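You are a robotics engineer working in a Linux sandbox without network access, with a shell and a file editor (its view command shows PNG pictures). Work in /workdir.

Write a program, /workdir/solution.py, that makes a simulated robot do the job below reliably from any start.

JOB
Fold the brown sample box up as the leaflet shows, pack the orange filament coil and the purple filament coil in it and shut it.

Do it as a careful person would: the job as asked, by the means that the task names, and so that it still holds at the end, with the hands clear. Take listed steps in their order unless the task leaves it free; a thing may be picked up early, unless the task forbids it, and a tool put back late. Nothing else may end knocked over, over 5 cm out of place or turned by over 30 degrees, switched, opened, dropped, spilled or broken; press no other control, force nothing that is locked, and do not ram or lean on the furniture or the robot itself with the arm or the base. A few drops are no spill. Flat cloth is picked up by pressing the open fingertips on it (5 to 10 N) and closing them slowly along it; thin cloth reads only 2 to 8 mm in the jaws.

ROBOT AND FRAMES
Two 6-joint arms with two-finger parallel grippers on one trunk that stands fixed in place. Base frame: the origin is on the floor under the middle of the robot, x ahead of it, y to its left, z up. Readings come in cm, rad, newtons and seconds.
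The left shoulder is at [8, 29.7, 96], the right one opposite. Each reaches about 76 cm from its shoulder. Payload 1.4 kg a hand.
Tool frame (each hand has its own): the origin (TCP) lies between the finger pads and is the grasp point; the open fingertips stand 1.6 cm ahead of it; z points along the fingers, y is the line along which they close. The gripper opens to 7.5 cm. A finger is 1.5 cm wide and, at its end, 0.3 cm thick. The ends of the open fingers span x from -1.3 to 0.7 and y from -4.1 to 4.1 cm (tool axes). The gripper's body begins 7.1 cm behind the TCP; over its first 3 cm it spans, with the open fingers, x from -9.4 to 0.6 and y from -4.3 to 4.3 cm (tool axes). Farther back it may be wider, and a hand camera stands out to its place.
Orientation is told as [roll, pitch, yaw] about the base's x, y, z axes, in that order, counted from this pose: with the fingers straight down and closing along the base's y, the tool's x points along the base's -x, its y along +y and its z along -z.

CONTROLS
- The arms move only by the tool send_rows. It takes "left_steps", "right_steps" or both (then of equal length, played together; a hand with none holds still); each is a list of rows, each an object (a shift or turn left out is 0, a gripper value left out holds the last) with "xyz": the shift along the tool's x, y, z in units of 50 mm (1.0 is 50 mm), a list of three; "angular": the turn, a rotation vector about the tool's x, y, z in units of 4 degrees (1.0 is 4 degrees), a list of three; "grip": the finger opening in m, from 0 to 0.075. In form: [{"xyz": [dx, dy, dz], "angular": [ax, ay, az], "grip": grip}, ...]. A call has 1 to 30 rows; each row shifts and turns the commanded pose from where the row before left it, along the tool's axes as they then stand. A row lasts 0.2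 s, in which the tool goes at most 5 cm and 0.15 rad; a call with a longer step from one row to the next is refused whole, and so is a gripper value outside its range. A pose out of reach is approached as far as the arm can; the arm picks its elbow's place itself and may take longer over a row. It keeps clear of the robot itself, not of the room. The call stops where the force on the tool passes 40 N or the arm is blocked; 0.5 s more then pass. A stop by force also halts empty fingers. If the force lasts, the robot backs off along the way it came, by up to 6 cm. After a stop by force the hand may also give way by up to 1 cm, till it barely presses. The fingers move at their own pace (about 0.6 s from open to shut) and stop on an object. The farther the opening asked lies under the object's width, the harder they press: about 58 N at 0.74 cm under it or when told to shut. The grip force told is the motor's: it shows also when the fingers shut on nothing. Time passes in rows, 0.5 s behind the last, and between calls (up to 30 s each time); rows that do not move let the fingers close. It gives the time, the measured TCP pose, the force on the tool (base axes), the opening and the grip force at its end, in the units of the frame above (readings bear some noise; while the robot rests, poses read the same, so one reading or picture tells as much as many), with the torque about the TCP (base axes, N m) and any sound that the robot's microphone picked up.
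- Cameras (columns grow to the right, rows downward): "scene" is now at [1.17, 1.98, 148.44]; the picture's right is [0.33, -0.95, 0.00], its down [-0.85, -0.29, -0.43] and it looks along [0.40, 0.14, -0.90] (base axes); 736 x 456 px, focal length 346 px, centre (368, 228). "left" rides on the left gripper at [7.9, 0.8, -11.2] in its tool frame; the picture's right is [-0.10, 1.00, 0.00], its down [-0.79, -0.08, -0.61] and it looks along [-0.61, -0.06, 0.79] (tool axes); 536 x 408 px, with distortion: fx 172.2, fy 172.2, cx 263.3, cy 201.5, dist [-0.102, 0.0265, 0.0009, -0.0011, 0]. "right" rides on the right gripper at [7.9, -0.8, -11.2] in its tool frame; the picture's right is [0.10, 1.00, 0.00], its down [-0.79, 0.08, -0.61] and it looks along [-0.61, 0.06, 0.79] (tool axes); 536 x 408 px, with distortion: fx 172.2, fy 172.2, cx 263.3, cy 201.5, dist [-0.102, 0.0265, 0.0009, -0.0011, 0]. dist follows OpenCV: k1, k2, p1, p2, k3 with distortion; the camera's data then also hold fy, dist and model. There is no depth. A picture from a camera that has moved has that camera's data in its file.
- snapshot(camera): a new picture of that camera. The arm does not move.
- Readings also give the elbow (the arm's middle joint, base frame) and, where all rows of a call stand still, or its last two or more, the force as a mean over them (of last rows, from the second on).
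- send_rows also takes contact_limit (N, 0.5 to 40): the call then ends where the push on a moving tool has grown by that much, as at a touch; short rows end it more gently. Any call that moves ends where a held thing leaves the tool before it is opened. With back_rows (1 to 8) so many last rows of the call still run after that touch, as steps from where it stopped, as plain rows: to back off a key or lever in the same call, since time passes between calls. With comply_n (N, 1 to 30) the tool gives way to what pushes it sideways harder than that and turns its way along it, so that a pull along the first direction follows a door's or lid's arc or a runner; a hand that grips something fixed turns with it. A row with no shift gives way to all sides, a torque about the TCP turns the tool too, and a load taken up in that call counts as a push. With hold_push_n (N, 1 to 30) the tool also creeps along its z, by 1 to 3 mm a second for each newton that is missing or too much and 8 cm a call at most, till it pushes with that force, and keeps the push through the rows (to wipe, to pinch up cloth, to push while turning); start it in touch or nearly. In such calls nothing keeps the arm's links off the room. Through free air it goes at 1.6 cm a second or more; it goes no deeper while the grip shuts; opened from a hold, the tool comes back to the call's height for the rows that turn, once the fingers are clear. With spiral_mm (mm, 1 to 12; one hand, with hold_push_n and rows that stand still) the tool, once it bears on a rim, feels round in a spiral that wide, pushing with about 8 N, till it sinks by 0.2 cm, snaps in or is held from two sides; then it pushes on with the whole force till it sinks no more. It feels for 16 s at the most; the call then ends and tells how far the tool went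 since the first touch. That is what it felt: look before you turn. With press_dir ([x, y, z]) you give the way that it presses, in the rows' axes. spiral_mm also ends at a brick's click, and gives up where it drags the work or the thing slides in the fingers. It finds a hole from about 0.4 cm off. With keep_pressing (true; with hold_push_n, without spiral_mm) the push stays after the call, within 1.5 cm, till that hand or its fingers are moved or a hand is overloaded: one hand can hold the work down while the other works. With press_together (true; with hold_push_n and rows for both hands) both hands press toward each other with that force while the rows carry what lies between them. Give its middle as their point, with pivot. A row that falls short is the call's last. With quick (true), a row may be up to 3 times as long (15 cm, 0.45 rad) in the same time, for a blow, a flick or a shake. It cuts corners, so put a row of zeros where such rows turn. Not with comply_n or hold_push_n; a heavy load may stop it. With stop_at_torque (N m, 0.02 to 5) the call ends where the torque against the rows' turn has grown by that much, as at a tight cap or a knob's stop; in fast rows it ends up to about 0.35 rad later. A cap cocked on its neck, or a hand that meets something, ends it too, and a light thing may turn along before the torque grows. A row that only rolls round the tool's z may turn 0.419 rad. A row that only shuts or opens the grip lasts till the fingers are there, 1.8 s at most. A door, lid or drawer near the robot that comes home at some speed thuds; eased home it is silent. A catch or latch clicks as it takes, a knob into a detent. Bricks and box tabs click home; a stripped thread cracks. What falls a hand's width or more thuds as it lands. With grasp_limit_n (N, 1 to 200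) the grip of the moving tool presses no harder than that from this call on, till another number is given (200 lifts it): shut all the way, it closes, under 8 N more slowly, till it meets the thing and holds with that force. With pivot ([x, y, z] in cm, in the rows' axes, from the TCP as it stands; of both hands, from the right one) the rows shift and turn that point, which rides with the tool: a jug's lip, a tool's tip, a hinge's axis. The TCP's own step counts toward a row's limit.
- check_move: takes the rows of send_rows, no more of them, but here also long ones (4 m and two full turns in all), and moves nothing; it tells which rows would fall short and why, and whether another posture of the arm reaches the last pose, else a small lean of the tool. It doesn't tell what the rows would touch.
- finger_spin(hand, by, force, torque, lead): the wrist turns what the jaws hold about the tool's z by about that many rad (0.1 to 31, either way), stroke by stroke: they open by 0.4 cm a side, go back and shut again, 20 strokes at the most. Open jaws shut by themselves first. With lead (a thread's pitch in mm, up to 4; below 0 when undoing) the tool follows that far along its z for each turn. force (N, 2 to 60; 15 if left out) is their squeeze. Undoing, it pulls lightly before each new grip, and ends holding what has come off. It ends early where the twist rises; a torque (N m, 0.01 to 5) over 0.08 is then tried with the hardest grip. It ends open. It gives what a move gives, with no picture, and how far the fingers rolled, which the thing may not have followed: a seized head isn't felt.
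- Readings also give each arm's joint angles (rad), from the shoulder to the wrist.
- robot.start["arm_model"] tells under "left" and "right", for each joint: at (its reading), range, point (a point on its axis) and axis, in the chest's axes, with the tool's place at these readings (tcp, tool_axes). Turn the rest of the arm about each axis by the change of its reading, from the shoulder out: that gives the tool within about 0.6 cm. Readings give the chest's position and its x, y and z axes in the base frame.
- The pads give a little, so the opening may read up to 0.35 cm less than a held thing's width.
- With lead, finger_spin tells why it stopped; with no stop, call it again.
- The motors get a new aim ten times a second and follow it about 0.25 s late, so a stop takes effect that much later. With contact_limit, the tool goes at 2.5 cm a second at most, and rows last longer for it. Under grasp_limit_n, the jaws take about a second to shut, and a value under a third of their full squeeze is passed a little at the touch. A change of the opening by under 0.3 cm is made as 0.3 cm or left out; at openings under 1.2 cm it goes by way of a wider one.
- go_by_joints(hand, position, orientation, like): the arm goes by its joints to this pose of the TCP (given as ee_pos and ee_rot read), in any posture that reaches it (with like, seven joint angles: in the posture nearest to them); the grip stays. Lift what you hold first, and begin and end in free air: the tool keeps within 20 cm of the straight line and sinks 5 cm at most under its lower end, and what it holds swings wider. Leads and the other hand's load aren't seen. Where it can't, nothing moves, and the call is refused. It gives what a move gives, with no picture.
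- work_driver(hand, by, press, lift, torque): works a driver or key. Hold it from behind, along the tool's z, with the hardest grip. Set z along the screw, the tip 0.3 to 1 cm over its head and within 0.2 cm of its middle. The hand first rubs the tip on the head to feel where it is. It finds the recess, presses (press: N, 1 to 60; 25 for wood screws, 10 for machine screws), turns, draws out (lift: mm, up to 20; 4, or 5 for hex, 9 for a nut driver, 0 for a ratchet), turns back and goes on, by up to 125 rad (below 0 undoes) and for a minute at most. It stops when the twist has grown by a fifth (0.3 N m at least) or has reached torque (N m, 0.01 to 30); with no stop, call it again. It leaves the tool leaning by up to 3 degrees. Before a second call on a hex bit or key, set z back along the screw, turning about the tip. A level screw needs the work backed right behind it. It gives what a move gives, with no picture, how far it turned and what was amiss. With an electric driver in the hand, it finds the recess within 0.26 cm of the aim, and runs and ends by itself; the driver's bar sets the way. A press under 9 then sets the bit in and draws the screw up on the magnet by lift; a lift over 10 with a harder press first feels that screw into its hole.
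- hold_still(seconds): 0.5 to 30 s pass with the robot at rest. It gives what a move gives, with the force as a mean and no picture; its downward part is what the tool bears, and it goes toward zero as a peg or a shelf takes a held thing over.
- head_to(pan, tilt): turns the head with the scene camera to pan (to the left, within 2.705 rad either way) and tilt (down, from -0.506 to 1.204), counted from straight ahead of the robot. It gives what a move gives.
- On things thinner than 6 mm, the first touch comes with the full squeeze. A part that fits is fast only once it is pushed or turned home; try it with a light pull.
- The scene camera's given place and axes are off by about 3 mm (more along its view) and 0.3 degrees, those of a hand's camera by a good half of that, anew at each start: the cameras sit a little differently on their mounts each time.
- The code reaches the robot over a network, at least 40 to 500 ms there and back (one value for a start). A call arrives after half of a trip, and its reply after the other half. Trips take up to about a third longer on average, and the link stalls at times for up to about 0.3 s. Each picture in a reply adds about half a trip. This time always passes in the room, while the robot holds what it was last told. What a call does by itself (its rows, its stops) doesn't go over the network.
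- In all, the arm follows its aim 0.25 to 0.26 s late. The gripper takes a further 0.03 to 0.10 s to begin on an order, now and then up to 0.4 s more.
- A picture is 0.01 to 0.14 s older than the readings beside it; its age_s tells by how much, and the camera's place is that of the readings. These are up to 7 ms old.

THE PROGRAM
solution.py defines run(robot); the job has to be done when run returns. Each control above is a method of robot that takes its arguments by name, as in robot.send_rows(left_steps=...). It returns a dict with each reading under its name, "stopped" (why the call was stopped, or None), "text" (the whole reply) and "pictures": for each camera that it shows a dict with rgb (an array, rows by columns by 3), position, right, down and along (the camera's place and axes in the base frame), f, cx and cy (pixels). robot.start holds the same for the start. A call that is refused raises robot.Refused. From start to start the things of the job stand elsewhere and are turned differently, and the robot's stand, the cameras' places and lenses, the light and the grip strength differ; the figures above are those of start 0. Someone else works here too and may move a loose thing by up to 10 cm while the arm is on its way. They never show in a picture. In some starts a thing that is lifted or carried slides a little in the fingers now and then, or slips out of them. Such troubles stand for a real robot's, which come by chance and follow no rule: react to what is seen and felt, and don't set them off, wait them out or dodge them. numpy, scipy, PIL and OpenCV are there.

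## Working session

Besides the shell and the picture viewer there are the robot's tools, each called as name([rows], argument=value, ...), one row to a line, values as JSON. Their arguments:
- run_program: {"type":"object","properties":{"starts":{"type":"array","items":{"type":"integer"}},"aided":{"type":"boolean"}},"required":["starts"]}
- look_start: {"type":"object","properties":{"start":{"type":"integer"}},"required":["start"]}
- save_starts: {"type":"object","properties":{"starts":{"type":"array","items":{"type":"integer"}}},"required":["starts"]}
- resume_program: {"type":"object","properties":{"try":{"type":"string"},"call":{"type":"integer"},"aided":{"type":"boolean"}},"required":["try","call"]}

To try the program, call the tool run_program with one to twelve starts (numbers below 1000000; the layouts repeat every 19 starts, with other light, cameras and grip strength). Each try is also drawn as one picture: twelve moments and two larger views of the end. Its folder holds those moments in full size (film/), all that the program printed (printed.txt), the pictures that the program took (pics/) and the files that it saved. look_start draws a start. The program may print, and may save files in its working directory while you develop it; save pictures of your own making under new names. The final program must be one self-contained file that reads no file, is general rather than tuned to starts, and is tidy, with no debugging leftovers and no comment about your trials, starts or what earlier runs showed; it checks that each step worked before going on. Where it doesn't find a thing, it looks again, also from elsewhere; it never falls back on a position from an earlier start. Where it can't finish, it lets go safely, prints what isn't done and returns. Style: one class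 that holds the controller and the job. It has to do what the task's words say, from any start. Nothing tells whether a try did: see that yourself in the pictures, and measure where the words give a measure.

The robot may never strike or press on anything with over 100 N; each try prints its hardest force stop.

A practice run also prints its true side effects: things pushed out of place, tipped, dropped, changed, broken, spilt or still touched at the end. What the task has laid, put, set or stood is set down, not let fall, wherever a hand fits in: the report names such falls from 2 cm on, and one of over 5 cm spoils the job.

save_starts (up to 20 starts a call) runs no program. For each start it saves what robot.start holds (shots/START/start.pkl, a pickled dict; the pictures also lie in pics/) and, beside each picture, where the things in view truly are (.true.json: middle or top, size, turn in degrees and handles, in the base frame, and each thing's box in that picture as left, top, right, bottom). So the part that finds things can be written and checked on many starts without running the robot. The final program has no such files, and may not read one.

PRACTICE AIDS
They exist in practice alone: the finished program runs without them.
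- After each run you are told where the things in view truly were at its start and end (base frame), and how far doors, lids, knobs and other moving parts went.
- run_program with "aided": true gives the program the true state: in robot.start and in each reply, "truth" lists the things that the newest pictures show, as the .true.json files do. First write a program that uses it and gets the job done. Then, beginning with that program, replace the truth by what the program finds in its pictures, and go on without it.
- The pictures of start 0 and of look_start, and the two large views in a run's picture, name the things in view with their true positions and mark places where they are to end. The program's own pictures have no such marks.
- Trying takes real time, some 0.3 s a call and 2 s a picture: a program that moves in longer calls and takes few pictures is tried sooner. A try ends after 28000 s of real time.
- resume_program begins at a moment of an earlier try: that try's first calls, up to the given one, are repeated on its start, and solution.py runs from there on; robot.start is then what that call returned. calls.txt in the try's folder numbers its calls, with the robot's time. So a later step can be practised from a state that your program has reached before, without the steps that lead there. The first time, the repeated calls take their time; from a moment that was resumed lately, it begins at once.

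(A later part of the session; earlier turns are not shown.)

```bash
cd /workdir && ls runs | tail -20 && wc -l src/*.py exp.py && cat src/c_job.py
```

```text
052_start31
053_start12
053_start16
053_start31
053_start35
054_start12
054_start16
054_start31
054_start35
055_start12
055_start13
055_start16
055_start2
055_start31
055_start35
056_start12
056_start13
056_start16
056_start2
056_start35
  311 src/a_head.py
  312 src/b_ctrl.py
  499 src/c_job.py
  115 src/dev.py
   56 exp.py
 1293 total

    def look(self, camera="left"):
        return self.see(camera)

    # ---- raising a panel from the table ----

    def jaws(self, name, inner, roll, gap, grip=None, press=0.0, step=None, even=False):
        """The jaws across a crease: the inner fingertip so far out and up from it, the outer one raised by roll."""
        crease = CREASES[name]
        outward = np.append(polar(1, crease.bearing), 0)
        aside = -np.sign(lean(crease.yaw)[:, 1] @ outward) * gap / 2
        point = self.at(np.append(crease.place, inner[1]) + inner[0] * outward, lean(crease.yaw, crease.bearing, roll),
                        gap if grip is None else grip, aside, (0, 0, -press), step)
        return point._replace(aside=0.0) if even else point

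    def most_roll(self, name, inner, gap):
        joints = self.aim["left"]
        for roll in range(15, CREASES[name].roll + 1, 5):
            joints, miss = self.solve("left", *self.jaws(name, inner, roll + 2, gap)[:2], joints)
            if miss > 0.3:
                return max(roll - 5, 15)
        return roll

    def review(self, name, angle, spread, shift=0.4):
        """Look at a panel that has just been let go."""
        if self.unsure["left"]:
            self.anchor("left")
        self.expect(name, angle, spread)
        self.loosen(shift, 2 * shift)
        self.look()

    def pry(self, name, press):
        """Pinch the panel between its crease and its edge and roll the hand, so that it stays up a little."""
        out, up = polar(CREASES[name].width, self.fold(name))
        gap, most = min(out + 1.9, 7.5), min(self.most_roll(name, (0, CARD), out), 45)
        inner, level = out + 0.55 - gap, -2.3
        landed = self.jaws(name, (inner, CARD), level, gap, press=11, even=True)
        self.move(left=[self.jaws(name, (inner, 1.4 + up), level, gap), self.jaws(name, (inner, CARD), level, gap, step=0.5)])
        self.move(left=[landed] + [landed._replace(grip=grip, step=99) for grip in steps(gap, out - 0.2, 0.45)]
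                  + [self.jaws(name, (-0.3, CARD), roll, out + 0.1, out - (0.5 if roll < 24 else 0.8),
                               min(press, 11 + 2 * (roll + 3)), 99)
                     for roll in np.r_[level + 1, level + 1, level + 1, steps(level + 1, 16, 3.2), steps(16, most, 5)]])
        outward = yawed(self.state[2] + CREASES[name].bearing)[:, 0]
        roll = np.degrees(np.arcsin(self.aimed("left")[1][:, 2] @ outward))
        self.move(left=[self.jaws(name, (-0.3, 0.6), roll, 7.5), self.jaws(name, (-0.5, 4), 0.7 * roll, 7.5),
                        self.jaws(name, (-1, 5.5), -2, 7.5)])
        self.review(name, self.fold(name) + 10, 8)

    def clamp(self, name):
        """Shut the jaws on the raised panel's edge, which stands it upright; gives the radius of the fingertips."""
        width, start = CREASES[name].width, self.fold(name)
        out, up = polar(width, start)
        depth = min(up - 0.1, 2.4)
        path = [self.jaws(name, (out - 6, up + 1.5), 0, 7.5), self.jaws(name, (out - 6, up - depth + 0.3), 0, 7.5, step=1)]
        for angle in np.arange(start, 89, 8):
            edge, gap = polar(width, angle), depth / np.tan(np.radians(angle)) + CARD
            gap = min(gap, out + CARD)
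            path.append(self.jaws(name, (edge[0] + 0.15 - gap, edge[1] - depth + 0.15), 0, gap, press=3, step=99))
        path.append(self.jaws(name, (-0.15, width - depth + 0.15), 0, CARD, 0, 3))
        self.move(left=path)
        self.tips('clamped')
        return width - depth

    def clamped(self, name, radius, angle, grip=0.0):
        return self.jaws(name, polar(radius, angle) + polar(CARD / 2, angle + 90) + [0, CARD / 2], angle - 90, CARD, grip, 3, 99)

    def bend(self, name, radius, angle):
        """Lay the clamped panel over as far as the wrist can follow, and let it go where it comes to rest."""
        angle = min(angle, 90 + self.most_roll(name, polar(radius, 135), CARD))
        self.move(left=[self.clamped(name, radius, a) for a in steps(90, angle, 5)])
        self.tips('clamp rolled')
        self.now = self.robot.hold_still(seconds=2)
        rest = 0.6 * angle - 5
        out, up = polar(CREASES[name].width, rest)
        self.move(left=[self.clamped(name, radius, a) for a in steps(angle, min(rest + 10, 90), 7)]
                  + [self.jaws(name, (out - 5, up - 1.5), 0, 7.5, step=1), self.jaws(name, (out - 5, up + 1.5), 0, 7.5)])
        self.review(name, rest, 10, 0.7)

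    def press_over(self, name, angle, seconds=2, press=22):
        """With one fingertip holding the box down behind the crease, lay the panel over with the other."""
        width, start = CREASES[name].width, self.fold(name)
        out, up = polar(width, start)
        behind = min(6.7 - out, width + 0.8)
        roll = min(self.most_roll(name, (-behind, CARD), 4), 35)
        radius = min(behind * np.sin(np.radians(roll)), width - 1.2)

        def pressing(angle):
            span = polar(radius, angle) + polar(CARD / 2, angle - 90) + [behind, -0.3]
            return self.jaws(name, (-behind, 0.45), np.degrees(np.arctan2(span[1], span[0])), np.hypot(*span),
                             press=press, step=99, even=True)

        path = [self.jaws(name, (-behind, up + 1.5), 2, 7.5), self.jaws(name, (-behind, CARD), 2, 7.5, step=1.2),
                self.jaws(name, (-behind, CARD), 2, 7.5, press=press)]
        shut = behind * np.cos(np.radians(roll)) + CARD
        path += [self.jaws(name, (-behind, CARD + 0.15 * part), 2 + part * (roll - 2), 7.5 + part ** 2 * (shut - 7.5),
                           press=press, step=99) for part in steps(0, 1, 0.11)]
        self.move(left=path)
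        self.tips(f'anchored behind {behind:.1f} roll {roll} radius {radius:.1f}')
        self.move(left=[pressing(a) for a in steps(90 + roll, angle, 5)])
        self.tips('pressed')
        self.now = self.robot.hold_still(seconds=seconds)
        rest = 0.6 * angle - 4
        out, up = polar(width, rest)
        self.move(left=[self.jaws(name, (-behind, CARD), 15, 7.5, press=15, step=1),
                        self.jaws(name, (-behind, CARD), 2, 7.5, step=1), self.jaws(name, (-behind, up + 1.5), 2, 7.5)])
        self.review(name, rest - 4, 10, 0.7)

    def carry(self, hand, place):
        """Slide the box, which that hand holds, to this x, y and yaw."""
        tip, rotation = self.local(self.aimed(hand)[0]), yawed(-self.state[2]) @ self.aimed(hand)[1]
        self.state[BOX] = place
        self.move(1.5, **{hand: [self.at(tip + rotation[:, 2] * TIP, rotation)]})
        self.loosen(0.5, 1.5)

    def drag_box(self, place, hands):
        """Press the fingertips on the flat blank and slide it to this x, y and yaw; turning it takes both hands."""
        start, u, v = self.state[BOX].copy(), np.clip(40 - self.state[0], -5, 5), 11 if len(hands) > 1 else 5
        if len(hands) == 1:
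            place = np.r_[place[:2], start[2]]

        def pressing(height, press=0.0, step=None):
            return {hand: self.on_floor(hand, u, v, height, press, step) for hand in hands}

        def through(*stages):
            self.move(**{hand: [stage[hand] for stage in stages] for hand in hands})

        self.swing(**pressing(8))
        for hand in hands:
            self.see(hand)
        through(pressing(2), pressing(CARD, step=0.7), pressing(CARD, 9))
        stages = [pressing(CARD, 9, 1.5)]
        for part in steps(0, 1, 1 / max(np.linalg.norm((place - start) * [1, 1, 0.2]), 1)):
            self.state[BOX] = start + part * (place - start)
            stages.append({hand: point._replace(push=point.push + 4.2 * unit(point.position - stages[-1][hand].position))
                           for hand, point in pressing(CARD, 9, 1.5).items()})
        through(*stages[1:])
        through(pressing(CARD), pressing(8))
        self.loosen(1, 3)
        self.see("left")

    def raise_panel(self, name, rest, place=None):
        self.swing(left=self.jaws(name, (-1, 9), -2, 7.5))
        self.move(left=[self.jaws(name, (-1, 4), -2, 7.5)])
        self.look()
        presses = 0
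        for attempt in range(10):
            if self.fold(name) > rest - 4 or presses == 2:
                break
            try:
                if self.fold(name) < 22:
                    self.pry(name, 17)
                elif self.fold(name) < 48:
                    radius = self.clamp(name)
                    if place is not None:
                        self.carry("left", place)
                    self.bend(name, radius, min(130, (rest + 5) / 0.6))
                else:
                    self.press_over(name, min((rest + 4) / 0.6 + 10, 178))
                    presses += 1
            except Halted:
                self.back_off("left", 7.5)
                self.review(name, self.fold(name) + 10, 12, 0.8)
        self.move(left=[self.jaws(name, (-3, 9), 0, 7.5)])

    def lay_side(self, side):
        """While the right hand holds the box down, lay a side wall over onto the floor, so that it springs back upright."""
        name = ("side", side)
        out = polar(5.8, self.fold(name))[0]

        def touching(out, up, inward=0.0, down=0.0, step=None):
            return self.at((side * (7.65 + out), 4, up), lean(-90, -90, 18), 0, 0.0, (-side * inward, 0, -down), step)

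        self.swing(left=touching(out + 2, 10))
        self.hold_floor("right", -3 * side, 4)
        force, inside = 3.0, -3.7
        self.move(left=[touching(out + 2, 4), touching(out + 0.4, 4, step=0.8), touching(0.4, 4, 1.5, step=0.7),
                        touching(-1.5, 3.6, force, step=0.6), touching(inside, 3.1, force, 1, 0.5)])
        for _ in range(4):
            short = side * self.tip("left")[0] - 7.65 - inside
            if short < 0.2:
                break
            force += min(1.2 * short, 1.5)
            self.move(left=[touching(inside, 3.1, force, 1)])
        self.move(left=[touching(inside, 2.9, force, 3, 0.3)])
        self.now = self.robot.hold_still(seconds=1)
        self.move(left=[touching(inside, 3.3, step=1), touching(-2, 4.2), touching(1.5, 4.5), touching(1.5, 10)])
        self.leave_floor("right", -3 * side, 4)
        for end in (-1, 1):
            self.expect(("ear", side, end), -2, 4)
        self.review(name, 80, 5, 0.5)

    # ---- the ears ----

    def on_ear(self, ear, angle, height, grip, press=0.0, step=None):
        """The jaws across an ear that stands at this angle, the fingertips so far up its side wall."""
        _, side, end = ear
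        rotation, shift = panel_frames({("side", side): min(self.fold(("side", side)) + 5, 90), ear: angle})[ear]
        x, z = np.array([0, side * end, 0]), np.array([-side, 0, 0])
        tip = rotation @ [side * (7.65 + height), end * (7.82 + (3.4 if side < 0 else 4.4)), 0] + shift
        tool = np.array([x, np.cross(z, x), z]).T @ about([0, 1, 0], -20 * (side > 0))
        return self.at(tip, rotation @ tool, grip, 0.0, (0, 0, -press), step)

    def fold_ear(self, hand, ear, angle, press):
        start, height = max(self.fold(ear), -10), 3.9
        gap = min(3.5 + 0.12 * (start - self.fold(ear)), 7.5)
        self.swing(**{hand: self.on_ear(ear, start, 9, gap)})
        self.see(hand)
        self.move(**{hand: [self.on_ear(ear, start, 6.5, gap), self.on_ear(ear, start, height, gap, step=1),
                            self.on_ear(ear, start, height, 0.3), self.on_ear(ear, start, height, 0)]})
        self.move(**{hand: [self.on_ear(ear, a, height, 0, np.interp(a, [0, 70], [0, press]), 99)
                            for a in steps(start, angle, 6)]})
        rest = 0.6 * angle - 5
        self.move(**{hand: [self.on_ear(ear, a, height, 0, press, 99) for a in steps(angle, rest, 7)]
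                     + [self.on_ear(ear, rest, height, 3), self.on_ear(ear, rest, 9, 3)]})
        self.expect(ear, rest - 5, 8)
        self.expect(("side", ear[1]), self.fold(("side", ear[1])), 3)
        self.loosen(0.7, 3)
        self.see(hand)

    def shift_box(self, place):
        """Take the box by the top of a side wall and slide it to this x, y and yaw."""
        name = ("side", 1 if self.state[0] + place[0] < 72 else -1)
        out, up = polar(5.8, self.fold(name))

        def across(out, up, grip, step=None):
            return self.at((name[1] * (7.65 + out), 1.5, up), lean(-90), grip, step=step)

        self.swing(left=across(out, 9, 4))
        self.see("left")
        self.move(left=[across(out, 6.5, 4), across(out - 0.3, 4.2, 4, 1.2), across(0.2, 4.2, 0.3), across(0, 4.2, 0)])
        self.carry("left", place)
        self.move(left=[across(0.3, 4.2, 3.5), across(0.8, 9, 4)])
        self.loosen(0.5, 1.5)
        self.see("left")

    # ---- the front wall ----

    def on_floor(self, hand, u, v, height, press=0.0, step=None):
        """The shut fingertips over the box's floor, so far from its middle towards that hand, leaning away from the other."""
        side = 1 if hand == "left" else -1
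        return self.at((u, side * v, height), lean(0, -90 * side, 28) @ about([0, 1, 0], -15), 0, 0.0, (0, 0, -press), step)

    def hold_floor(self, hand, u=1, v=2.5):
        self.swing(**{hand: self.on_floor(hand, u, v + 1.5, 10)})
        self.see(hand)
        self.move(**{hand: [self.on_floor(hand, u, v, 2), self.on_floor(hand, u, v, CARD, step=0.7),
                            self.on_floor(hand, u, v, CARD, 4)]})
        for press in (17, 12, 9) if hand == "left" else (8, 7, 6):
            with suppress(Halted):
                return self.move(**{hand: [self.on_floor(hand, u, v, CARD, press)]})

    def leave_floor(self, hand, u=1, v=2.5):
        self.move(**{hand: [self.on_floor(hand, u, v, CARD), self.on_floor(hand, u, v + 1.5, 10), self.on_floor(hand, u, v + 27, 14)]})

    def behind_top(self, behind, roll, gap, press=18, grip=None, height=CARD, step=99):
        """The inner fingertip on the flat front wall, so far behind the wall top's crease."""
        return self.jaws("inner", (-0.6 - behind, height), roll, gap, grip, press, step, True)

    def crease_top(self, place):
        """Clamp the inner wall at its root and lay it over, which softens the crease of the narrow wall top behind it."""
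        at, up = self.behind_top, polar(5.7, self.fold("inner"))[1]
        shut = [at(0.5, -3, 1.1, grip=0.6), at(0.3, -2, 0.6, grip=0), at(0.15, -2, CARD, grip=0), at(0.15, -2, CARD, grip=0)]
        self.move(left=[at(0.3, 0, 7.5, 0, height=up + 1.5, step=2.5), at(0.3, 0, 7.5, 0, step=1), at(0.3, 0, 7.5, step=1)]
                  + [at(0.3, 2, gap) for gap in steps(7.5, 1.5, 0.45)] + shut)
        if self.now["left_finger_gap"] < 0.12:
            raise Halted("the jaws missed the inner wall")
< truncated lines 294-299 >
...t, grip=gap - 0.3 - 0.7 * part) for part in steps(0, 1, 0.1)])
        for _ in range(2):
            self.move(left=[at(1.2, 12, 1.8, 10), at(1.2, 0, 2.6, 10), at(1.2, -5, 2.6), at(1.2, -5, 2.6), at(0.8, -4, 1.6, grip=1.3)] + shut)
            self.move(left=[at(0.15, roll, CARD, 11, 0) for roll in np.r_[steps(0, 58, 4), 58, 58]])
            self.move(left=[at(0.15, roll, CARD, 8, 0) for roll in steps(58, 15, 7)])
        self.move(left=[at(0.15, 12, CARD, 0, 0)])
        self.carry("left", place)
        self.move(left=[at(1.2, 0, 3.5, 0, height=1.5, step=1), at(1.5, 0, 4, 0, height=8, step=2.5)])
        self.expect("top", 60, 3)
        self.review("inner", 36, 8, 0.7)

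    def open_inner(self):
        """Spread the jaws behind the inner wall and push it down, so that it leans outward again."""
        path = [self.behind_top(4, 20, CARD, 0, height=8, step=2.5), self.behind_top(3, 38, CARD, 0, height=2, step=2.5),
                self.behind_top(3, 38, 2.5, 0, step=0.8), self.behind_top(3, 38, 3.5, 14, step=1)]
        path += [self.behind_top(3, np.interp(gap, [4.3, 5.6, 6.8, 7.4], [38, 27, 14, 7]), gap, 14) for gap in steps(3.5, 7.4, 0.25)]
        self.move(left=path + path[-1:] * 3)
        self.move(left=[self.behind_top(3, 25, 6, 5, step=1), self.behind_top(3, 15, 4, 0, height=8, step=2.5)])
        self.expect("top", 20, 3)
        self.review("inner", 27, 4, 0.5)

    def on_inner(self, u, radius, grip, step=None, front=0.0, roll=None, force=0.0):
        """The right jaws across the inner wall, so far up it; it stands on the front wall's end and leans by roll towards the lid."""
        roll = self.fold("top") + self.fold("inner") - 93 if roll is None else roll
        out, up = polar(5.81, front) + polar(0.68, front + 25) + polar(radius, 90 + roll)
        return self.at((u, -8.15 - out, CARD / 2 + up), lean(0, -90, roll) @ about([0, 1, 0], -12 if u else -22), grip,
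                       0.0, (0, *polar(force, 90 - front)), step)

    def take_inner(self, u):
        clear = self.on_inner(u, 8, 4.5)
        self.swing(right=clear._replace(position=clear.position + [0, 0, 6]))
        self.look("right")
        self.move(right=[self.on_inner(u, 7.5, 4.5), self.on_inner(u, 3.6, 4.5, 1.2), self.on_inner(u, 3.6, 0.3), self.on_inner(u, 3.6, 0)])

    def leave_inner(self, u):
        clear = self.on_inner(u, 8, 4.5)
        self.move(right=[self.on_inner(u, 3.6, 4.5), clear, clear._replace(position=clear.position + [0, 0, 6])])

    def lift_front(self):
        """Lift the front wall by the inner wall, so that it stays half up."""
        self.take_inner(0)
        start = self.fold("top") + self.fold("inner") - 93
        self.move(right=[self.on_inner(0, 3.6, 0, 99, a, np.interp(a, [0, 56, 84], [start, 12, 25]), 3.5) for a in steps(0, 84, 4)])
        self.move(right=[self.on_inner(0, 3.6, 0, 99, a, np.interp(a, [44, 84], [-2, 25])) for a in steps(84, 44, 6)]
                  + [self.on_inner(0, 3.6, 4.5, None, 43, -3), self.on_inner(0, 8, 4.5, None, 43, -3)])
        self.expect("front", 42, 6)
        self.expect("inner", self.fold("inner"), 4)

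    def straddle(self, outer, inner, grip=None, push=(0, 0), step=None):
        """One fingertip outside the front wall at (v, w), the other at a place on the inner wall."""
        span = np.subtract(inner, outer)
        gap = np.hypot(*span)
        rotation = lean(0, 90, np.degrees(np.arctan2(span[1], span[0]))) @ about([0, 1, 0], -10)
        return self.at((0, *outer), rotation, gap if grip is None else grip, -gap / 2, (0, *push), step)._replace(aside=0.0)

    @staticmethod
    def inner_face(front, top, total):
        """Where the fingertip bears on the inner wall, in (v, w); total is the top's and the inner wall's fold."""
        return ([-8.15, CARD / 2] + polar(5.81, 180 - front) + polar(0.68, 180 - front - top)
                + polar(4, 180 - front - total) + polar(CARD / 2, 270 - front - total))

    def raise_front(self):
        """Push the front wall upright by the inner wall and begin to fold that over."""
        def pushing(front, off=0.0, force=0.0, step=None):
            total = self.fold("top") + self.fold("inner") + 5 * force
            point, roll = self.inner_face(front, self.fold("top"), total) - [off, 0], np.interp(front, [0, 60], [52, 62])
            return self.straddle(point - polar(np.clip(point[1] - 2.6, CARD, 6.2), roll), point, None, (force, 0), step)

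        clear = pushing(self.fold("front"), 4)
        self.move(right=[clear._replace(position=clear.position + [0, 0, 5]), clear])
        self.look("right")
        start = self.fold("front")
        self.move(right=[pushing(start, 3.5), pushing(start, step=1)] + [pushing(a, 0, 1.5, 99) for a in steps(start, 88, 3.5)])
        self.tips("raised", "right")
        self.move(right=[self.straddle((-8.5, 3.4), self.inner_face(90, 32, 68), None, (0, -1), 0.4),
                         self.straddle((-8.45, 2.6), self.inner_face(90, 42, 88), None, (0, -3), 0.4)])
        self.expect("front", 88, 2)
        self.expect("top", 42, 3)
        self.expect("inner", 44, 6)

    def on_back_ears(self, height, gap, press=0.0, step=None):
        """The open fingers laid across the top edges of both back ears."""
        v = 7.82 + 3.7 * np.cos(np.radians(self.fold(("ear", -1, 1)) + self.fold(("ear", 1, 1))) / 2)
        return self.at((0, v - 1.7, height - 0.3), lean(-90, -90, self.TILT), gap, 0.0, (0, 0, -press), step)

    def pull_sides(self):
        """Press on the back ears and draw them together, which stands the side walls upright."""
        self.move(left=[self.on_floor("left", 1, 2.5, CARD), self.on_floor("left", 1, 4, 10), self.on_back_ears(10, 7.5)])
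        self.look("left")
        self.move(left=[self.on_back_ears(7.5, 7.5), self.on_back_ears(6.2, 7.5, 0, 0.5), self.on_back_ears(6.2, 7.5, 8, 0.5)])
        self.move(left=[self.on_back_ears(6.2 - 0.7 * part, 7.5 - 2.4 * part, 10, 99) for part in steps(0, 1, 0.15)])

    def lock_inner(self):
        """Fold the inner wall down and pinch it against the front wall till its tabs click."""
        for total, top, outer, down in ((112, 55, (-8.4, 2.4), 4), (125, 62, (-8.3, 2.4), 5), (140, 70, (-8.3, 2.4), 5),
                                        (158, 79, (-8.3, 2.4), 5), (178, 86, (-8.3, 2.4), 5)):
            self.move(right=[self.straddle(outer, self.inner_face(90, top, total), None, (0, -down), 0.4)])
        for squeeze in (12, 25, 60):
            if not self.clicked():
                self.move(right=[self.straddle((-8.3, 2.4), (-7.3, 2.4), 0, (0, -5), 0.3)] * 4, grasp_limit_n=squeeze)
        self.move(left=[self.on_back_ears(6.5, 6), self.on_back_ears(10, 6)], grasp_limit_n=200)
        for name in ("front", "top", "inner", ("ear", -1, -1), ("ear", 1, -1), ("side", -1), ("side", 1)):
            self.expect(name, 89.5, 1)
        for side in (-1, 1):
            self.expect(("ear", side, 1), 80, 8)

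    def leave_front(self):
        self.move(right=[self.straddle((-9.3, 2.6), (-6.3, 2.6)), self.straddle((-9.3, 9), (-6.3, 9))], grasp_limit_n=200)

    def tuck_ear(self, side):
        """Sweep a back ear round and pinch it against its side wall, so that it stays at a right angle."""
        def sweeping(angle, height=4.0, grip=None, step=99):
            along, across = polar(4.2, angle)
            clear = np.interp(angle, [140, 180], [0.9, 0])
            gap = min(across + clear + 2 * CARD, 7.5)
            return self.at((side * (7.35 - across + gap / 2), 7.82 + along + 0.8, height), lean(-90, -90, 27),
                           gap if grip is None else grip, step=step)

        ear = ("ear", side, 1)
        start = self.fold(ear) - 25
        self.move(left=[sweeping(start, 9, step=2.5)])
        self.look("left")
        start = self.fold(ear) - 25
        self.move(left=[sweeping(start, 7, step=2.5), sweeping(start, step=1.2)] + [sweeping(a) for a in steps(start, 180, 6)]
                  + [sweeping(180, grip=0)] * 4)
        self.move(left=[sweeping(a) for a in steps(180, 85, 12)] + [sweeping(80, 9, step=2.5)])
        self.expect(ear, 91, 5)

    def clicked(self):
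        return any('click' in str(e['reply'].get('heard', '')) for e in self.log)

    # ---- the back wall and the lid ----

    def on_flap(self, back, roll, radius, grip, step=None):
        """The jaws across the flap while the back wall and the lid stand at this angle."""
        out, up = polar(21.14, back) + polar(radius, 90 + roll)
        return self.at((0, 8.15 + out, CARD / 2 + up), lean(0, 90, roll) @ about([0, 1, 0], -15), grip, step=step)

    @staticmethod
    def lid_face(back, lid, radius, flap=None):
        """A place (v, w) on the outside of the lid or, if its fold is given, of the flap."""
        point, angle = [8.15, CARD / 2] + polar(5.82, back), back + lid
        if flap is not None:
            point, angle = point + polar(15.32, angle), angle + flap
        return point + polar(radius, angle) + polar(CARD / 2, angle - 90)

    def nudging(self, hand, place, roll, push=(0, 0), step=None):
        """The shut fingertips at (v, w), pointing towards the other hand by roll."""
        return self.at((0, *place), lean(0, -90 if hand == "left" else 90, roll) @ about([0, 1, 0], -10), 0, 0.0, (0, *push), step)

    def lift_back(self):
        """Lift the back wall and the lid by the flap, so that they stay up a little."""
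        self.swing(left=self.on_flap(0, self.fold("flap") - 90, 9, 4.5))
        self.look("left")
        self.hold_floor("right", 1, -2)
        start = self.fold("flap") - 90
        self.move(left=[self.on_flap(0, start, 6.5, 4.5), self.on_flap(0, start, 3, 4.5, 1.2), self.on_flap(0, start, 3, 0.3),
                        self.on_flap(0, start, 3, 0)])
        self.move(left=[self.on_flap(a, start + 0.9 * a, 3, 0, 99) for a in steps(0, 62, 3)])
        self.move(left=[self.on_flap(a, start + 0.9 * a, 3, 0, 99) for a in steps(62, 31, 4)]
                  + [self.on_flap(30, start + 28, 3, 4.5), self.on_flap(30, start + 28, 8, 4.5), self.on_flap(30, 0, 11, 4.5)])
        self.expect("back", 28, 5)
        self.expect("lid", 2, 3)
        self.look("left")

    def raise_back(self):
        back, lid = self.fold("back"), self.fold("lid")
        self.move(left=[self.nudging("left", self.lid_face(back + 12, lid, 24), 20, step=3),
                        self.nudging("left", self.lid_face(back - 7, lid, 21), 52), self.nudging("left", self.lid_face(back - 7, lid, 13), 52)])
        self.move(left=[self.nudging("left", self.lid_face(a, lid + 4, np.interp(a, [30, 70], [13, 7])), 52, (-1.5, 0), 99)
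                        for a in np.r_[steps(back - 7, 93, 4), 93, 93]])
        self.move(left=[self.nudging("left", self.lid_face(a, lid, radius), 52) for a, radius in ((65, 7), (45, 11), (32, 17))])
        self.leave_floor("right", 1, -2)
        self.expect("back", 46, 5)
        self.expect("lid", 5, 5)
        self.look("right")

    def close_lid(self):
        back, lid = self.fold("back"), self.fold("lid")
        self.swing(right=self.nudging("right", (-15, 10), 45))
        self.look("right")
        self.move(right=[self.nudging("right", (-11, 4.6), 52), self.nudging("right", (-8.6, 4.6), 52, step=0.7)])
        self.move(left=[self.nudging("left", self.lid_face(back - 12, lid, 12), 58), self.nudging("left", self.lid_face(back - 10, lid, 6.5), 62)])
        for back, lid, radius, roll, force, dip in ((back, lid, 6, 62, 1, 0), (65, 12, 5, 62, 2, 5), (78, 15, 4.6, 60, 3, 10),
                                                    (90, 20, 4.5, 56, 4, 20), (90, 34, 4.5, 52, 5, 30), (90, 48, 4.5, 47, 5, 42),
                                                    (90, 60, 4.5, 42, 5.5, 55)):
            self.move(left=[self.nudging("left", self.lid_face(back, lid, radius), roll, -polar(force, dip), 0.6)],
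                      right=[self.nudging("right", (-8.55, 4.6), 52, (0.4 * polar(force, dip)[0], 0))])
        self.move(right=[self.nudging("right", (-12.5, 5.5), 52), self.nudging("right", (-14, 13), 52)])
        self.expect("back", 89, 1.5)
        self.expect("lid", 60, 6)
        self.loosen(0.8, 2)
        self.look("right")
        self.p("GUIDE", self.n)
        lid, flap = self.fold("lid"), self.fold("flap")
        self.move(right=[self.nudging("right", self.lid_face(90, lid, 3.3, flap - 25), 52), self.nudging("right", self.lid_face(90, lid, 3.3, flap), 52, step=0.7)])
        for lid, flap, push in ((66, 80, (1, -2)), (67, 95, (3, -2)), (67, 112, (4, -1)), (72, 110, (4, -2)), (76, 104, (3, -4))):
            self.move(right=[self.nudging("right", self.lid_face(90, lid, 3.3, flap), 52, push, 0.5)],
                      left=[self.nudging("left", self.lid_face(90, lid, 4.5), 42, -polar(6, 55), 0.6)])
        self.move(left=[self.nudging("left", self.lid_face(90, 79, 4.5), 38, -polar(9, 65), 0.6)])
        self.move(right=[self.nudging("right", (-10, 7.5), 52), self.nudging("right", (-10, 12), 40), self.nudging("right", (-5, 12), 30)])
        self.move(right=[self.nudging("right", self.lid_face(90, 77, 13), 30), self.nudging("right", self.lid_face(90, 90, 13.5), 30, (0, -4), 0.5)],
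                  left=[self.nudging("left", self.lid_face(90, 90, 4.5), 35, -polar(6, 60), 0.3)])
        self.move(right=[self.nudging("right", self.lid_face(90, 90, 13.5), 30, (0, -10))])
        self.now = self.robot.hold_still(seconds=3)
        self.move(left=[self.nudging("left", self.lid_face(90, 90, 4.5), 35), self.nudging("left", (7, 13), 30)])
        self.move(right=[self.nudging("right", self.lid_face(90, 90, 13.5), 30), self.nudging("right", (-5.5, 8), 30, step=0.5)])
        self.move(right=[self.nudging("right", (-14, 14), 30)])

    # ---- the coils ----

    def pack(self, centre, level):
        """Take a coil by its wall and set it down in the box."""
        bearing = np.degrees(np.arctan2(centre[1] + 30, centre[0] - 6))
        wall = centre - polar(4.55, bearing + 90)
        for pitch in (15, 25, 35, 45):
            rotation = lean(bearing) @ about([0, 1, 0], -pitch)
            if max(self.solve("right", *self.above(*wall, height, rotation)[:2])[1] for height in (0.5, 7)) < 0.1:
                break
        self.swing(right=self.above(*wall, 8, rotation, 5.5))
        self.move(right=[self.above(*wall, 3, rotation), self.above(*wall, 0.35, rotation, step=1)])
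        self.move(right=[self.above(*wall, 0.35, rotation, 0)] * 7, grasp_limit_n=25)
        self.move(right=[self.above(*wall, 2, rotation, step=1), self.above(*wall, 11, rotation)])
        rotation, floor = lean(0) @ about([0, 1, 0], -pitch), CARD + 1.7 * level + 0.35
        self.swing(right=self.at((0, -3.9, 11), rotation))
        self.look("right")
        self.move(right=[self.at((0, -3.9, 7), rotation), self.at((0, -3.9, floor), rotation, step=1)])
        self.move(right=[self.at((0, -3.9, floor), rotation, 2.6)] * 3 + [self.at((0, -3.7, 10), rotation, step=1.5)], grasp_limit_n=200)
```

```bash
cd /workdir && cat exp.py && cat src/dev.py
```

```text
EDGE={0:21,2:30,5:30,8:30,10:30,17:30,9:25,13:35,14:35,15:35}
def calib(d):
    for k in range(2):
        d.swing(left=d.at((-3,12+3*k,10-4*k),lean(-10-40*k,-30,15+20*k),0)); d.see('left')
def prelude(d):
    X=max(38,EDGE.get(START%19,0)+8.5)
    d.take_truth(); d.swing(right=d.above(28,-35,20,lean(0),0)); calib(d)
    d.swing(left=d.at((0,16,14),lean(0),0))
    for k in range(2):
        d.swing(right=d.at((-3,-22-3*k,14-3*k),lean(30+30*k,60,30+10*k),7.5)); d.see('right')
    for k in range(3):
        if abs(d.state[2])<4 and np.hypot(d.state[0]-X,d.state[1]-19)<2: break
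        d.drag_box(np.array([X,19,0]),HANDS); d.take_truth()
    d.swing(right=d.above(32,-25,14,lean(0),0))
    d.raise_panel('inner',26)
    if d.fold('inner')<27: d.pry('inner',17)
    d.p('PRIED',d.n)
    d.crease_top((X,16,0)); d.open_inner()
    d.p('CREASED',d.n)
    for side in (-1,1):
        d.raise_panel(('side',side),62)
        for k in range(2):
            if d.fold(('side',side))<77: d.lay_side(side)
    d.p('SIDES',d.n)
    d.swing(left=d.at((3,12,11),lean(0),0))
    d.take_inner(5); d.carry('right',(X,16,0))
    for ear,a in ((('ear',1,1),160),(('ear',-1,1),160),(('ear',-1,-1),152)): d.fold_ear('left',ear,a,3)
    d.swing(left=d.at((0,12,12),lean(0),0))
    d.carry('right',(max(38,X-4),8,0)); d.leave_inner(5)
    d.hold_floor('left',0,11)
    d.fold_ear('right',('ear',1,-1),150,0)
    d.p('EARS',d.n)
    d.swing(right=d.at((0,-20,13),lean(0,90,30),0))
    d.move(left=[d.on_floor('left',0,11,CARD),d.on_floor('left',0,12,10)])
    d.hold_floor('left'); d.lift_front(); d.p('LIFTED',d.n)
    d.raise_front(); d.p('RAISED',d.n)
    d.pull_sides(); d.lock_inner()
    d.p('LOCK',d.n,d.clicked()); print('clicked',d.clicked())
    if not d.clicked(): d.leave_front(); raise Stuck('no click')
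    for side in (-1,1): d.tuck_ear(side)
    d.swing(left=d.at((0,16,12),lean(0),0))
    d.carry('right',(X,10,0)); d.leave_front(); d.swing(right=d.at((0,-24,14),lean(0),0))
    d.p('TUCKED',d.n)
def lidwork(d,W):
    d.raise_panel('flap',60)
    for s in (-1,1): d.raise_panel(('wing',s),W)
    d.p('WINGS',d.n)
    d.shift_box((max(38,d.X-4),6,0)); d.look()
    d.lift_back(); d.raise_back()
    d.p('BACK',d.n)
    for k,c in enumerate(('orange','purple')): d.pack(np.array(d.T[c+' filament coil']['centre'][:2]),k)
    d.p('PACKED',d.n)
    d.close_lid(); d.now=d.robot.hold_still(seconds=5); d.see('scene'); d.p('END')
def experiment(d):
    d.use_truth=True; d.TILT=55; d.X=max(38,EDGE.get(START%19,0)+8.5)
    prelude(d); lidwork(d,{12:90,16:84}.get(START,90))


# ================= development harness =================
import pickle, time, sys, os, traceback
np.set_printoptions(precision=2, suppress=True, linewidth=220)
TN={'front wall':'front','wall top':'top','inner wall':'inner','back wall':'back','lid':'lid','lid flap':'flap','left side':('side',-1),'right side':('side',1),'left lid wing':('wing',-1),'right lid wing':('wing',1),'left back ear':('ear',-1,1),'right back ear':('ear',1,1),'left front ear':('ear',-1,-1),'right front ear':('ear',1,-1)}
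def short(n):
    if isinstance(n,str): return n
    return {'side':'S','wing':'W','ear':'E'}[n[0]]+'nf'[n[1]>0]+('FB'[n[2]>0] if len(n)>2 else '')
def vec(v,n=1): return '('+','.join('0' if abs(x)<.5*10.**-n else f'{x:.{n}f}' for x in v)+')'
def true_box(truth):
    now={t['name']:t for t in truth}
    if 'brown sample box' not in now: return None
    b=now['brown sample box']; c=np.array(b['centre']); num=0
    for nm,p in(('lid',None),('front wall',(0,-8.15)),('back wall',(0,8.15)),('left side',(-7.65,0)),('right side',(7.65,0))):
        t=now.get('brown sample box '+nm)
        if t and p: d=np.array(t['pivot'])-c; num+=complex(d[0],d[1])*complex(p[0],-p[1])
    yaw=np.degrees(np.angle(num)) if abs(num)>100 else b['yaw']
    return np.array([c[0],c[1],yaw]),b['tilt'],c[2]
RESUME=None
START=int((re.findall(r'start(\d+)',os.getcwd()) or [0])[-1])
class Spy:
    def __init__(s,robot,dev): s._r=robot; s._d=dev; s.start=robot.start; s.Refused=robot.Refused
    def __getattr__(s,name):
        def call(**kw):
            d=s._d
            if name=='snapshot': d.mark()
            r=getattr(s._r,name)(**kw); d.got(name,kw,r); return r
        return call
class Dev(BoxPacker):
    verbose=True; use_truth=False
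    def __init__(s,robot):
        s.log=[]; s.T={}; s.tb=None; s.n=0; s.out=open('trace.txt','w',buffering=1); s.fits=[]; s.seen_now=set()
        spy=Spy(robot,s)
        if RESUME:
            log=pickle.load(open(f'/workdir/runs/{RESUME[0]}/log.pkl','rb')); spy.start={**log[0]['reply'],**robot.start}; spy.start['chest position']=log[0]['reply']['chest position']
        BoxPacker.__init__(s,spy); s.got('start',{},spy.start); s.n=0
        if RESUME: s.restore(log,RESUME[1]); s.p('RESUMED',RESUME,'ee diff',[vec(np.subtract(robot.start[h+'_ee_pos'],s.now[h+'_ee_pos']),2) for h in HANDS if h+'_ee_pos' in robot.start]); s.got('start',{},robot.start)
    def mark(s): pass
    def got(s,name,kw,r):
        if name not in('snapshot','check_move','start'): s.n+=1
        elif name=='snapshot': s.n+=1
        s.log.append(dict(call=name,n=s.n,kw=kw,reply=r,state=s.state.copy(),cov=s.cov.copy(),aim=dict(s.aim),sent=dict(s.sent),lead=dict(s.lead),grip=dict(s.grip),push=dict(s.push),bias=dict(s.bias),extra={k:pickle.loads(pickle.dumps(getattr(s,k))) for k in getattr(s,'KEEP',()) if hasattr(s,k)}))
        if 'truth' in r:
            s.seen_now=set()
            for t in r['truth']:
                k=TN.get(t['name'][17:],t['name']); s.T[k]=t; s.seen_now.add(k)
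            s.tb=true_box(r['truth']) or s.tb
        for l in r.get('text','').split('\n'):
            if l and not l.startswith(('left_','right_','left joints','right joints','clock','chest','head','taken','stops so far')): s.p('   TEXT',l.replace('out of reach, approached as far as the arm can','OOR').replace('the commanded pose is now the measured one','CMD=MEAS')[:260])
    def p(s,*a): print(*a,file=s.out)
    def truth_text(s):
        if s.tb is None: return ''
        return ' '.join(f"{short(k)}={s.T[k]['now']:.0f}{'' if k in s.seen_now else '?'}" for k in NAMES if k in s.T and abs(s.T[k]['now'])>2.5)+f" | box{vec(s.tb[0])}"+(f" tilt{s.tb[1]}" if s.tb[1] else '')
    def play(s,plans,**kw):
        miss=max(r.miss for rows in plans.values() for r in rows)
        try: BoxPacker.play(s,plans,**kw); ok=None
        except Halted as e: ok=e
        t=f"#{s.n} t={s.now['clock']:.0f} "
        for h in plans:
            p,R=s.aimed(h); F=np.array(s.now[h+'_contact_force'])@yawed(s.state[2]); a=plans[h][-1].aside; q=s.local(p+R@[0,a,TIP])
            t+=f"{h[0].upper()}{vec(q)} d{vec(s.tip(h,a)-q)} F{vec(F,0)} g{s.now[h+'_finger_gap']:.1f} "
        s.p(t+(f'MISS {miss:.1f} ' if miss>.3 else '')+s.truth_text())
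        if ok: raise ok
    def track(s,name,cam,*a,**k):
        t0=time.process_time(); before=s.state.copy(); s.fit=None; sh=BoxPacker.track(s,name,cam,*a,**k)
        s.p(f"#{s.n} see {name} share {sh:.2f} ({time.process_time()-t0:.1f}s) est",' '.join(f"{short(k)}={a:.0f}" for k,a in zip(NAMES,s.state[FOLDS]) if abs(a)>1.5),vec(s.state[:3]),'TRUE',s.truth_text())
        if s.fit is not None: cv2.imwrite(f'fit_{s.n:03d}_{name}.jpg',draw_fit(s.fit),[1,92])
        return sh
    def take_truth(s,folds=True):
        s.state[BOX]=s.tb[0]; s.cov[BOX,:]=0; s.cov[:,BOX]=0; s.cov[BOX,BOX]=np.diag([.05,.05,.3])**2
        for k in NAMES:
            if folds and k in s.seen_now: s.expect(k,s.T[k]['now'],.5)
    def look(s,*a,**k):
        r=BoxPacker.look(s,*a,**k)
        if s.use_truth: s.take_truth()
        return r
    def tips(s,tag,hand='left'):
        g=s.now[hand+'_finger_gap']; sh=0; s.p('     ',tag,vec(s.tip(hand,-g/2)-sh),vec(s.tip(hand,g/2)-sh),'grip',s.now[hand+'_grip_force'],'T',vec(np.array(s.now[hand+'_wrist_torque'])@yawed(s.state[2]),2))
    def probe(s,tag,hand='left'):
        """true tool pose by one picture, estimate untouched"""
        keep=s.state.copy(),s.cov.copy(); s.loosen(.5,1); s.cov[ERRORS[hand],:]=0; s.cov[:,ERRORS[hand]]=0
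        cam=s.picture(hand); model=s.corrected(hand,cam,np.r_[s.state,np.zeros(6)])[0]; p,R=s.pose(hand)
        sh=BoxPacker.track(s,hand,cam,8); c=s.fit[0]; D=c.axes@model.axes.T; R2=D@R; p2=c.position+D@(p-model.position)
        st=s.state; s.state=s.fit[1][:SIZE]; g=s.now[hand+'_finger_gap']
        tips=[s.local(p2+R2@[0,a*g/2,TIP]) for a in(-1,1)]; Y=yawed(s.state[2])
        s.state,s.cov=keep
        s.p(f"      probe {tag} sh {sh:.2f} rot-model{vec(np.degrees(rotvec(D))@Y)} rot-aim{vec(np.degrees(rotvec(R2@s.aimed(hand)[1].T))@Y)} tips{vec(tips[0],2)}{vec(tips[1],2)} grip {s.now[hand+'_grip_force']} T{vec(np.array(s.now[hand+'_wrist_torque'])@Y,2)}")
    def check(s,hand,*wps):
        before,axes=s.sent[hand]; rows=[]; j=s.aim[hand]
        for wp in wps:
            j,miss=s.solve(hand,wp.position,wp.rotation,j); p,R=forward(s.arms[hand],j)[:2]
            rows.append({'xyz':((p-before)@axes/5).tolist(),'angular':(np.degrees(rotvec(axes.T@R))/4).tolist(),'grip':(wp.grip or 0)/100}); before,axes=p,R
        r=s.robot._r.check_move(**{hand+'_steps':rows}); return f'miss {miss:.1f} '+r['text'].replace('\n',' | ')[:300]
    def restore(s,log,n):
        i=max(i for i,e in enumerate(log) if e['n']==n); e=log[min(i+1,len(log)-1)]
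        s.arms=log[0]['arms']; s.state,s.cov=e['state'],e['cov']; e=log[i]; s.aim,s.sent,s.lead,s.grip,s.push,s.bias=e['aim'],e['sent'],e['lead'],e['grip'],e['push'],e['bias']
        for k,v in e['extra'].items(): setattr(s,k,v)
        for e in log[:i+1]:
            if 'clock' in e['reply']: s.now=e['reply']
            for t in e['reply'].get('truth',[]): s.T[TN.get(t['name'][17:],t['name'])]=t
        s.unsure={h:False for h in HANDS}; s.n=n; s.log=[dict(e,reply={**e['reply'],'pictures':{}}) for e in log[:i+1]]; s.tb=true_box(list(s.T.values()))
    def save(s):
        s.log[0]['arms']=s.arms; pickle.dump(s.log,open('log.pkl','wb'))
def draw_fit(fit,sc=1.5):
    cam,state,e,off,w=fit
    im=cv2.resize(cam.rgb[...,::-1],None,fx=sc,fy=sc,interpolation=cv2.INTER_CUBIC)
    for p,n,o,k in zip(e.pixel,e.normal,off,w):
        cv2.circle(im,tuple(((p+.5)*sc).astype(int).tolist()),1,(0,255,0) if k>.4 else (0,0,255),-1)
    return im
def run(robot):
    d=Dev(robot)
    try: experiment(d)
    except Exception: d.p(traceback.format_exc()); print('EXCEPTION')
    finally: d.save()
```

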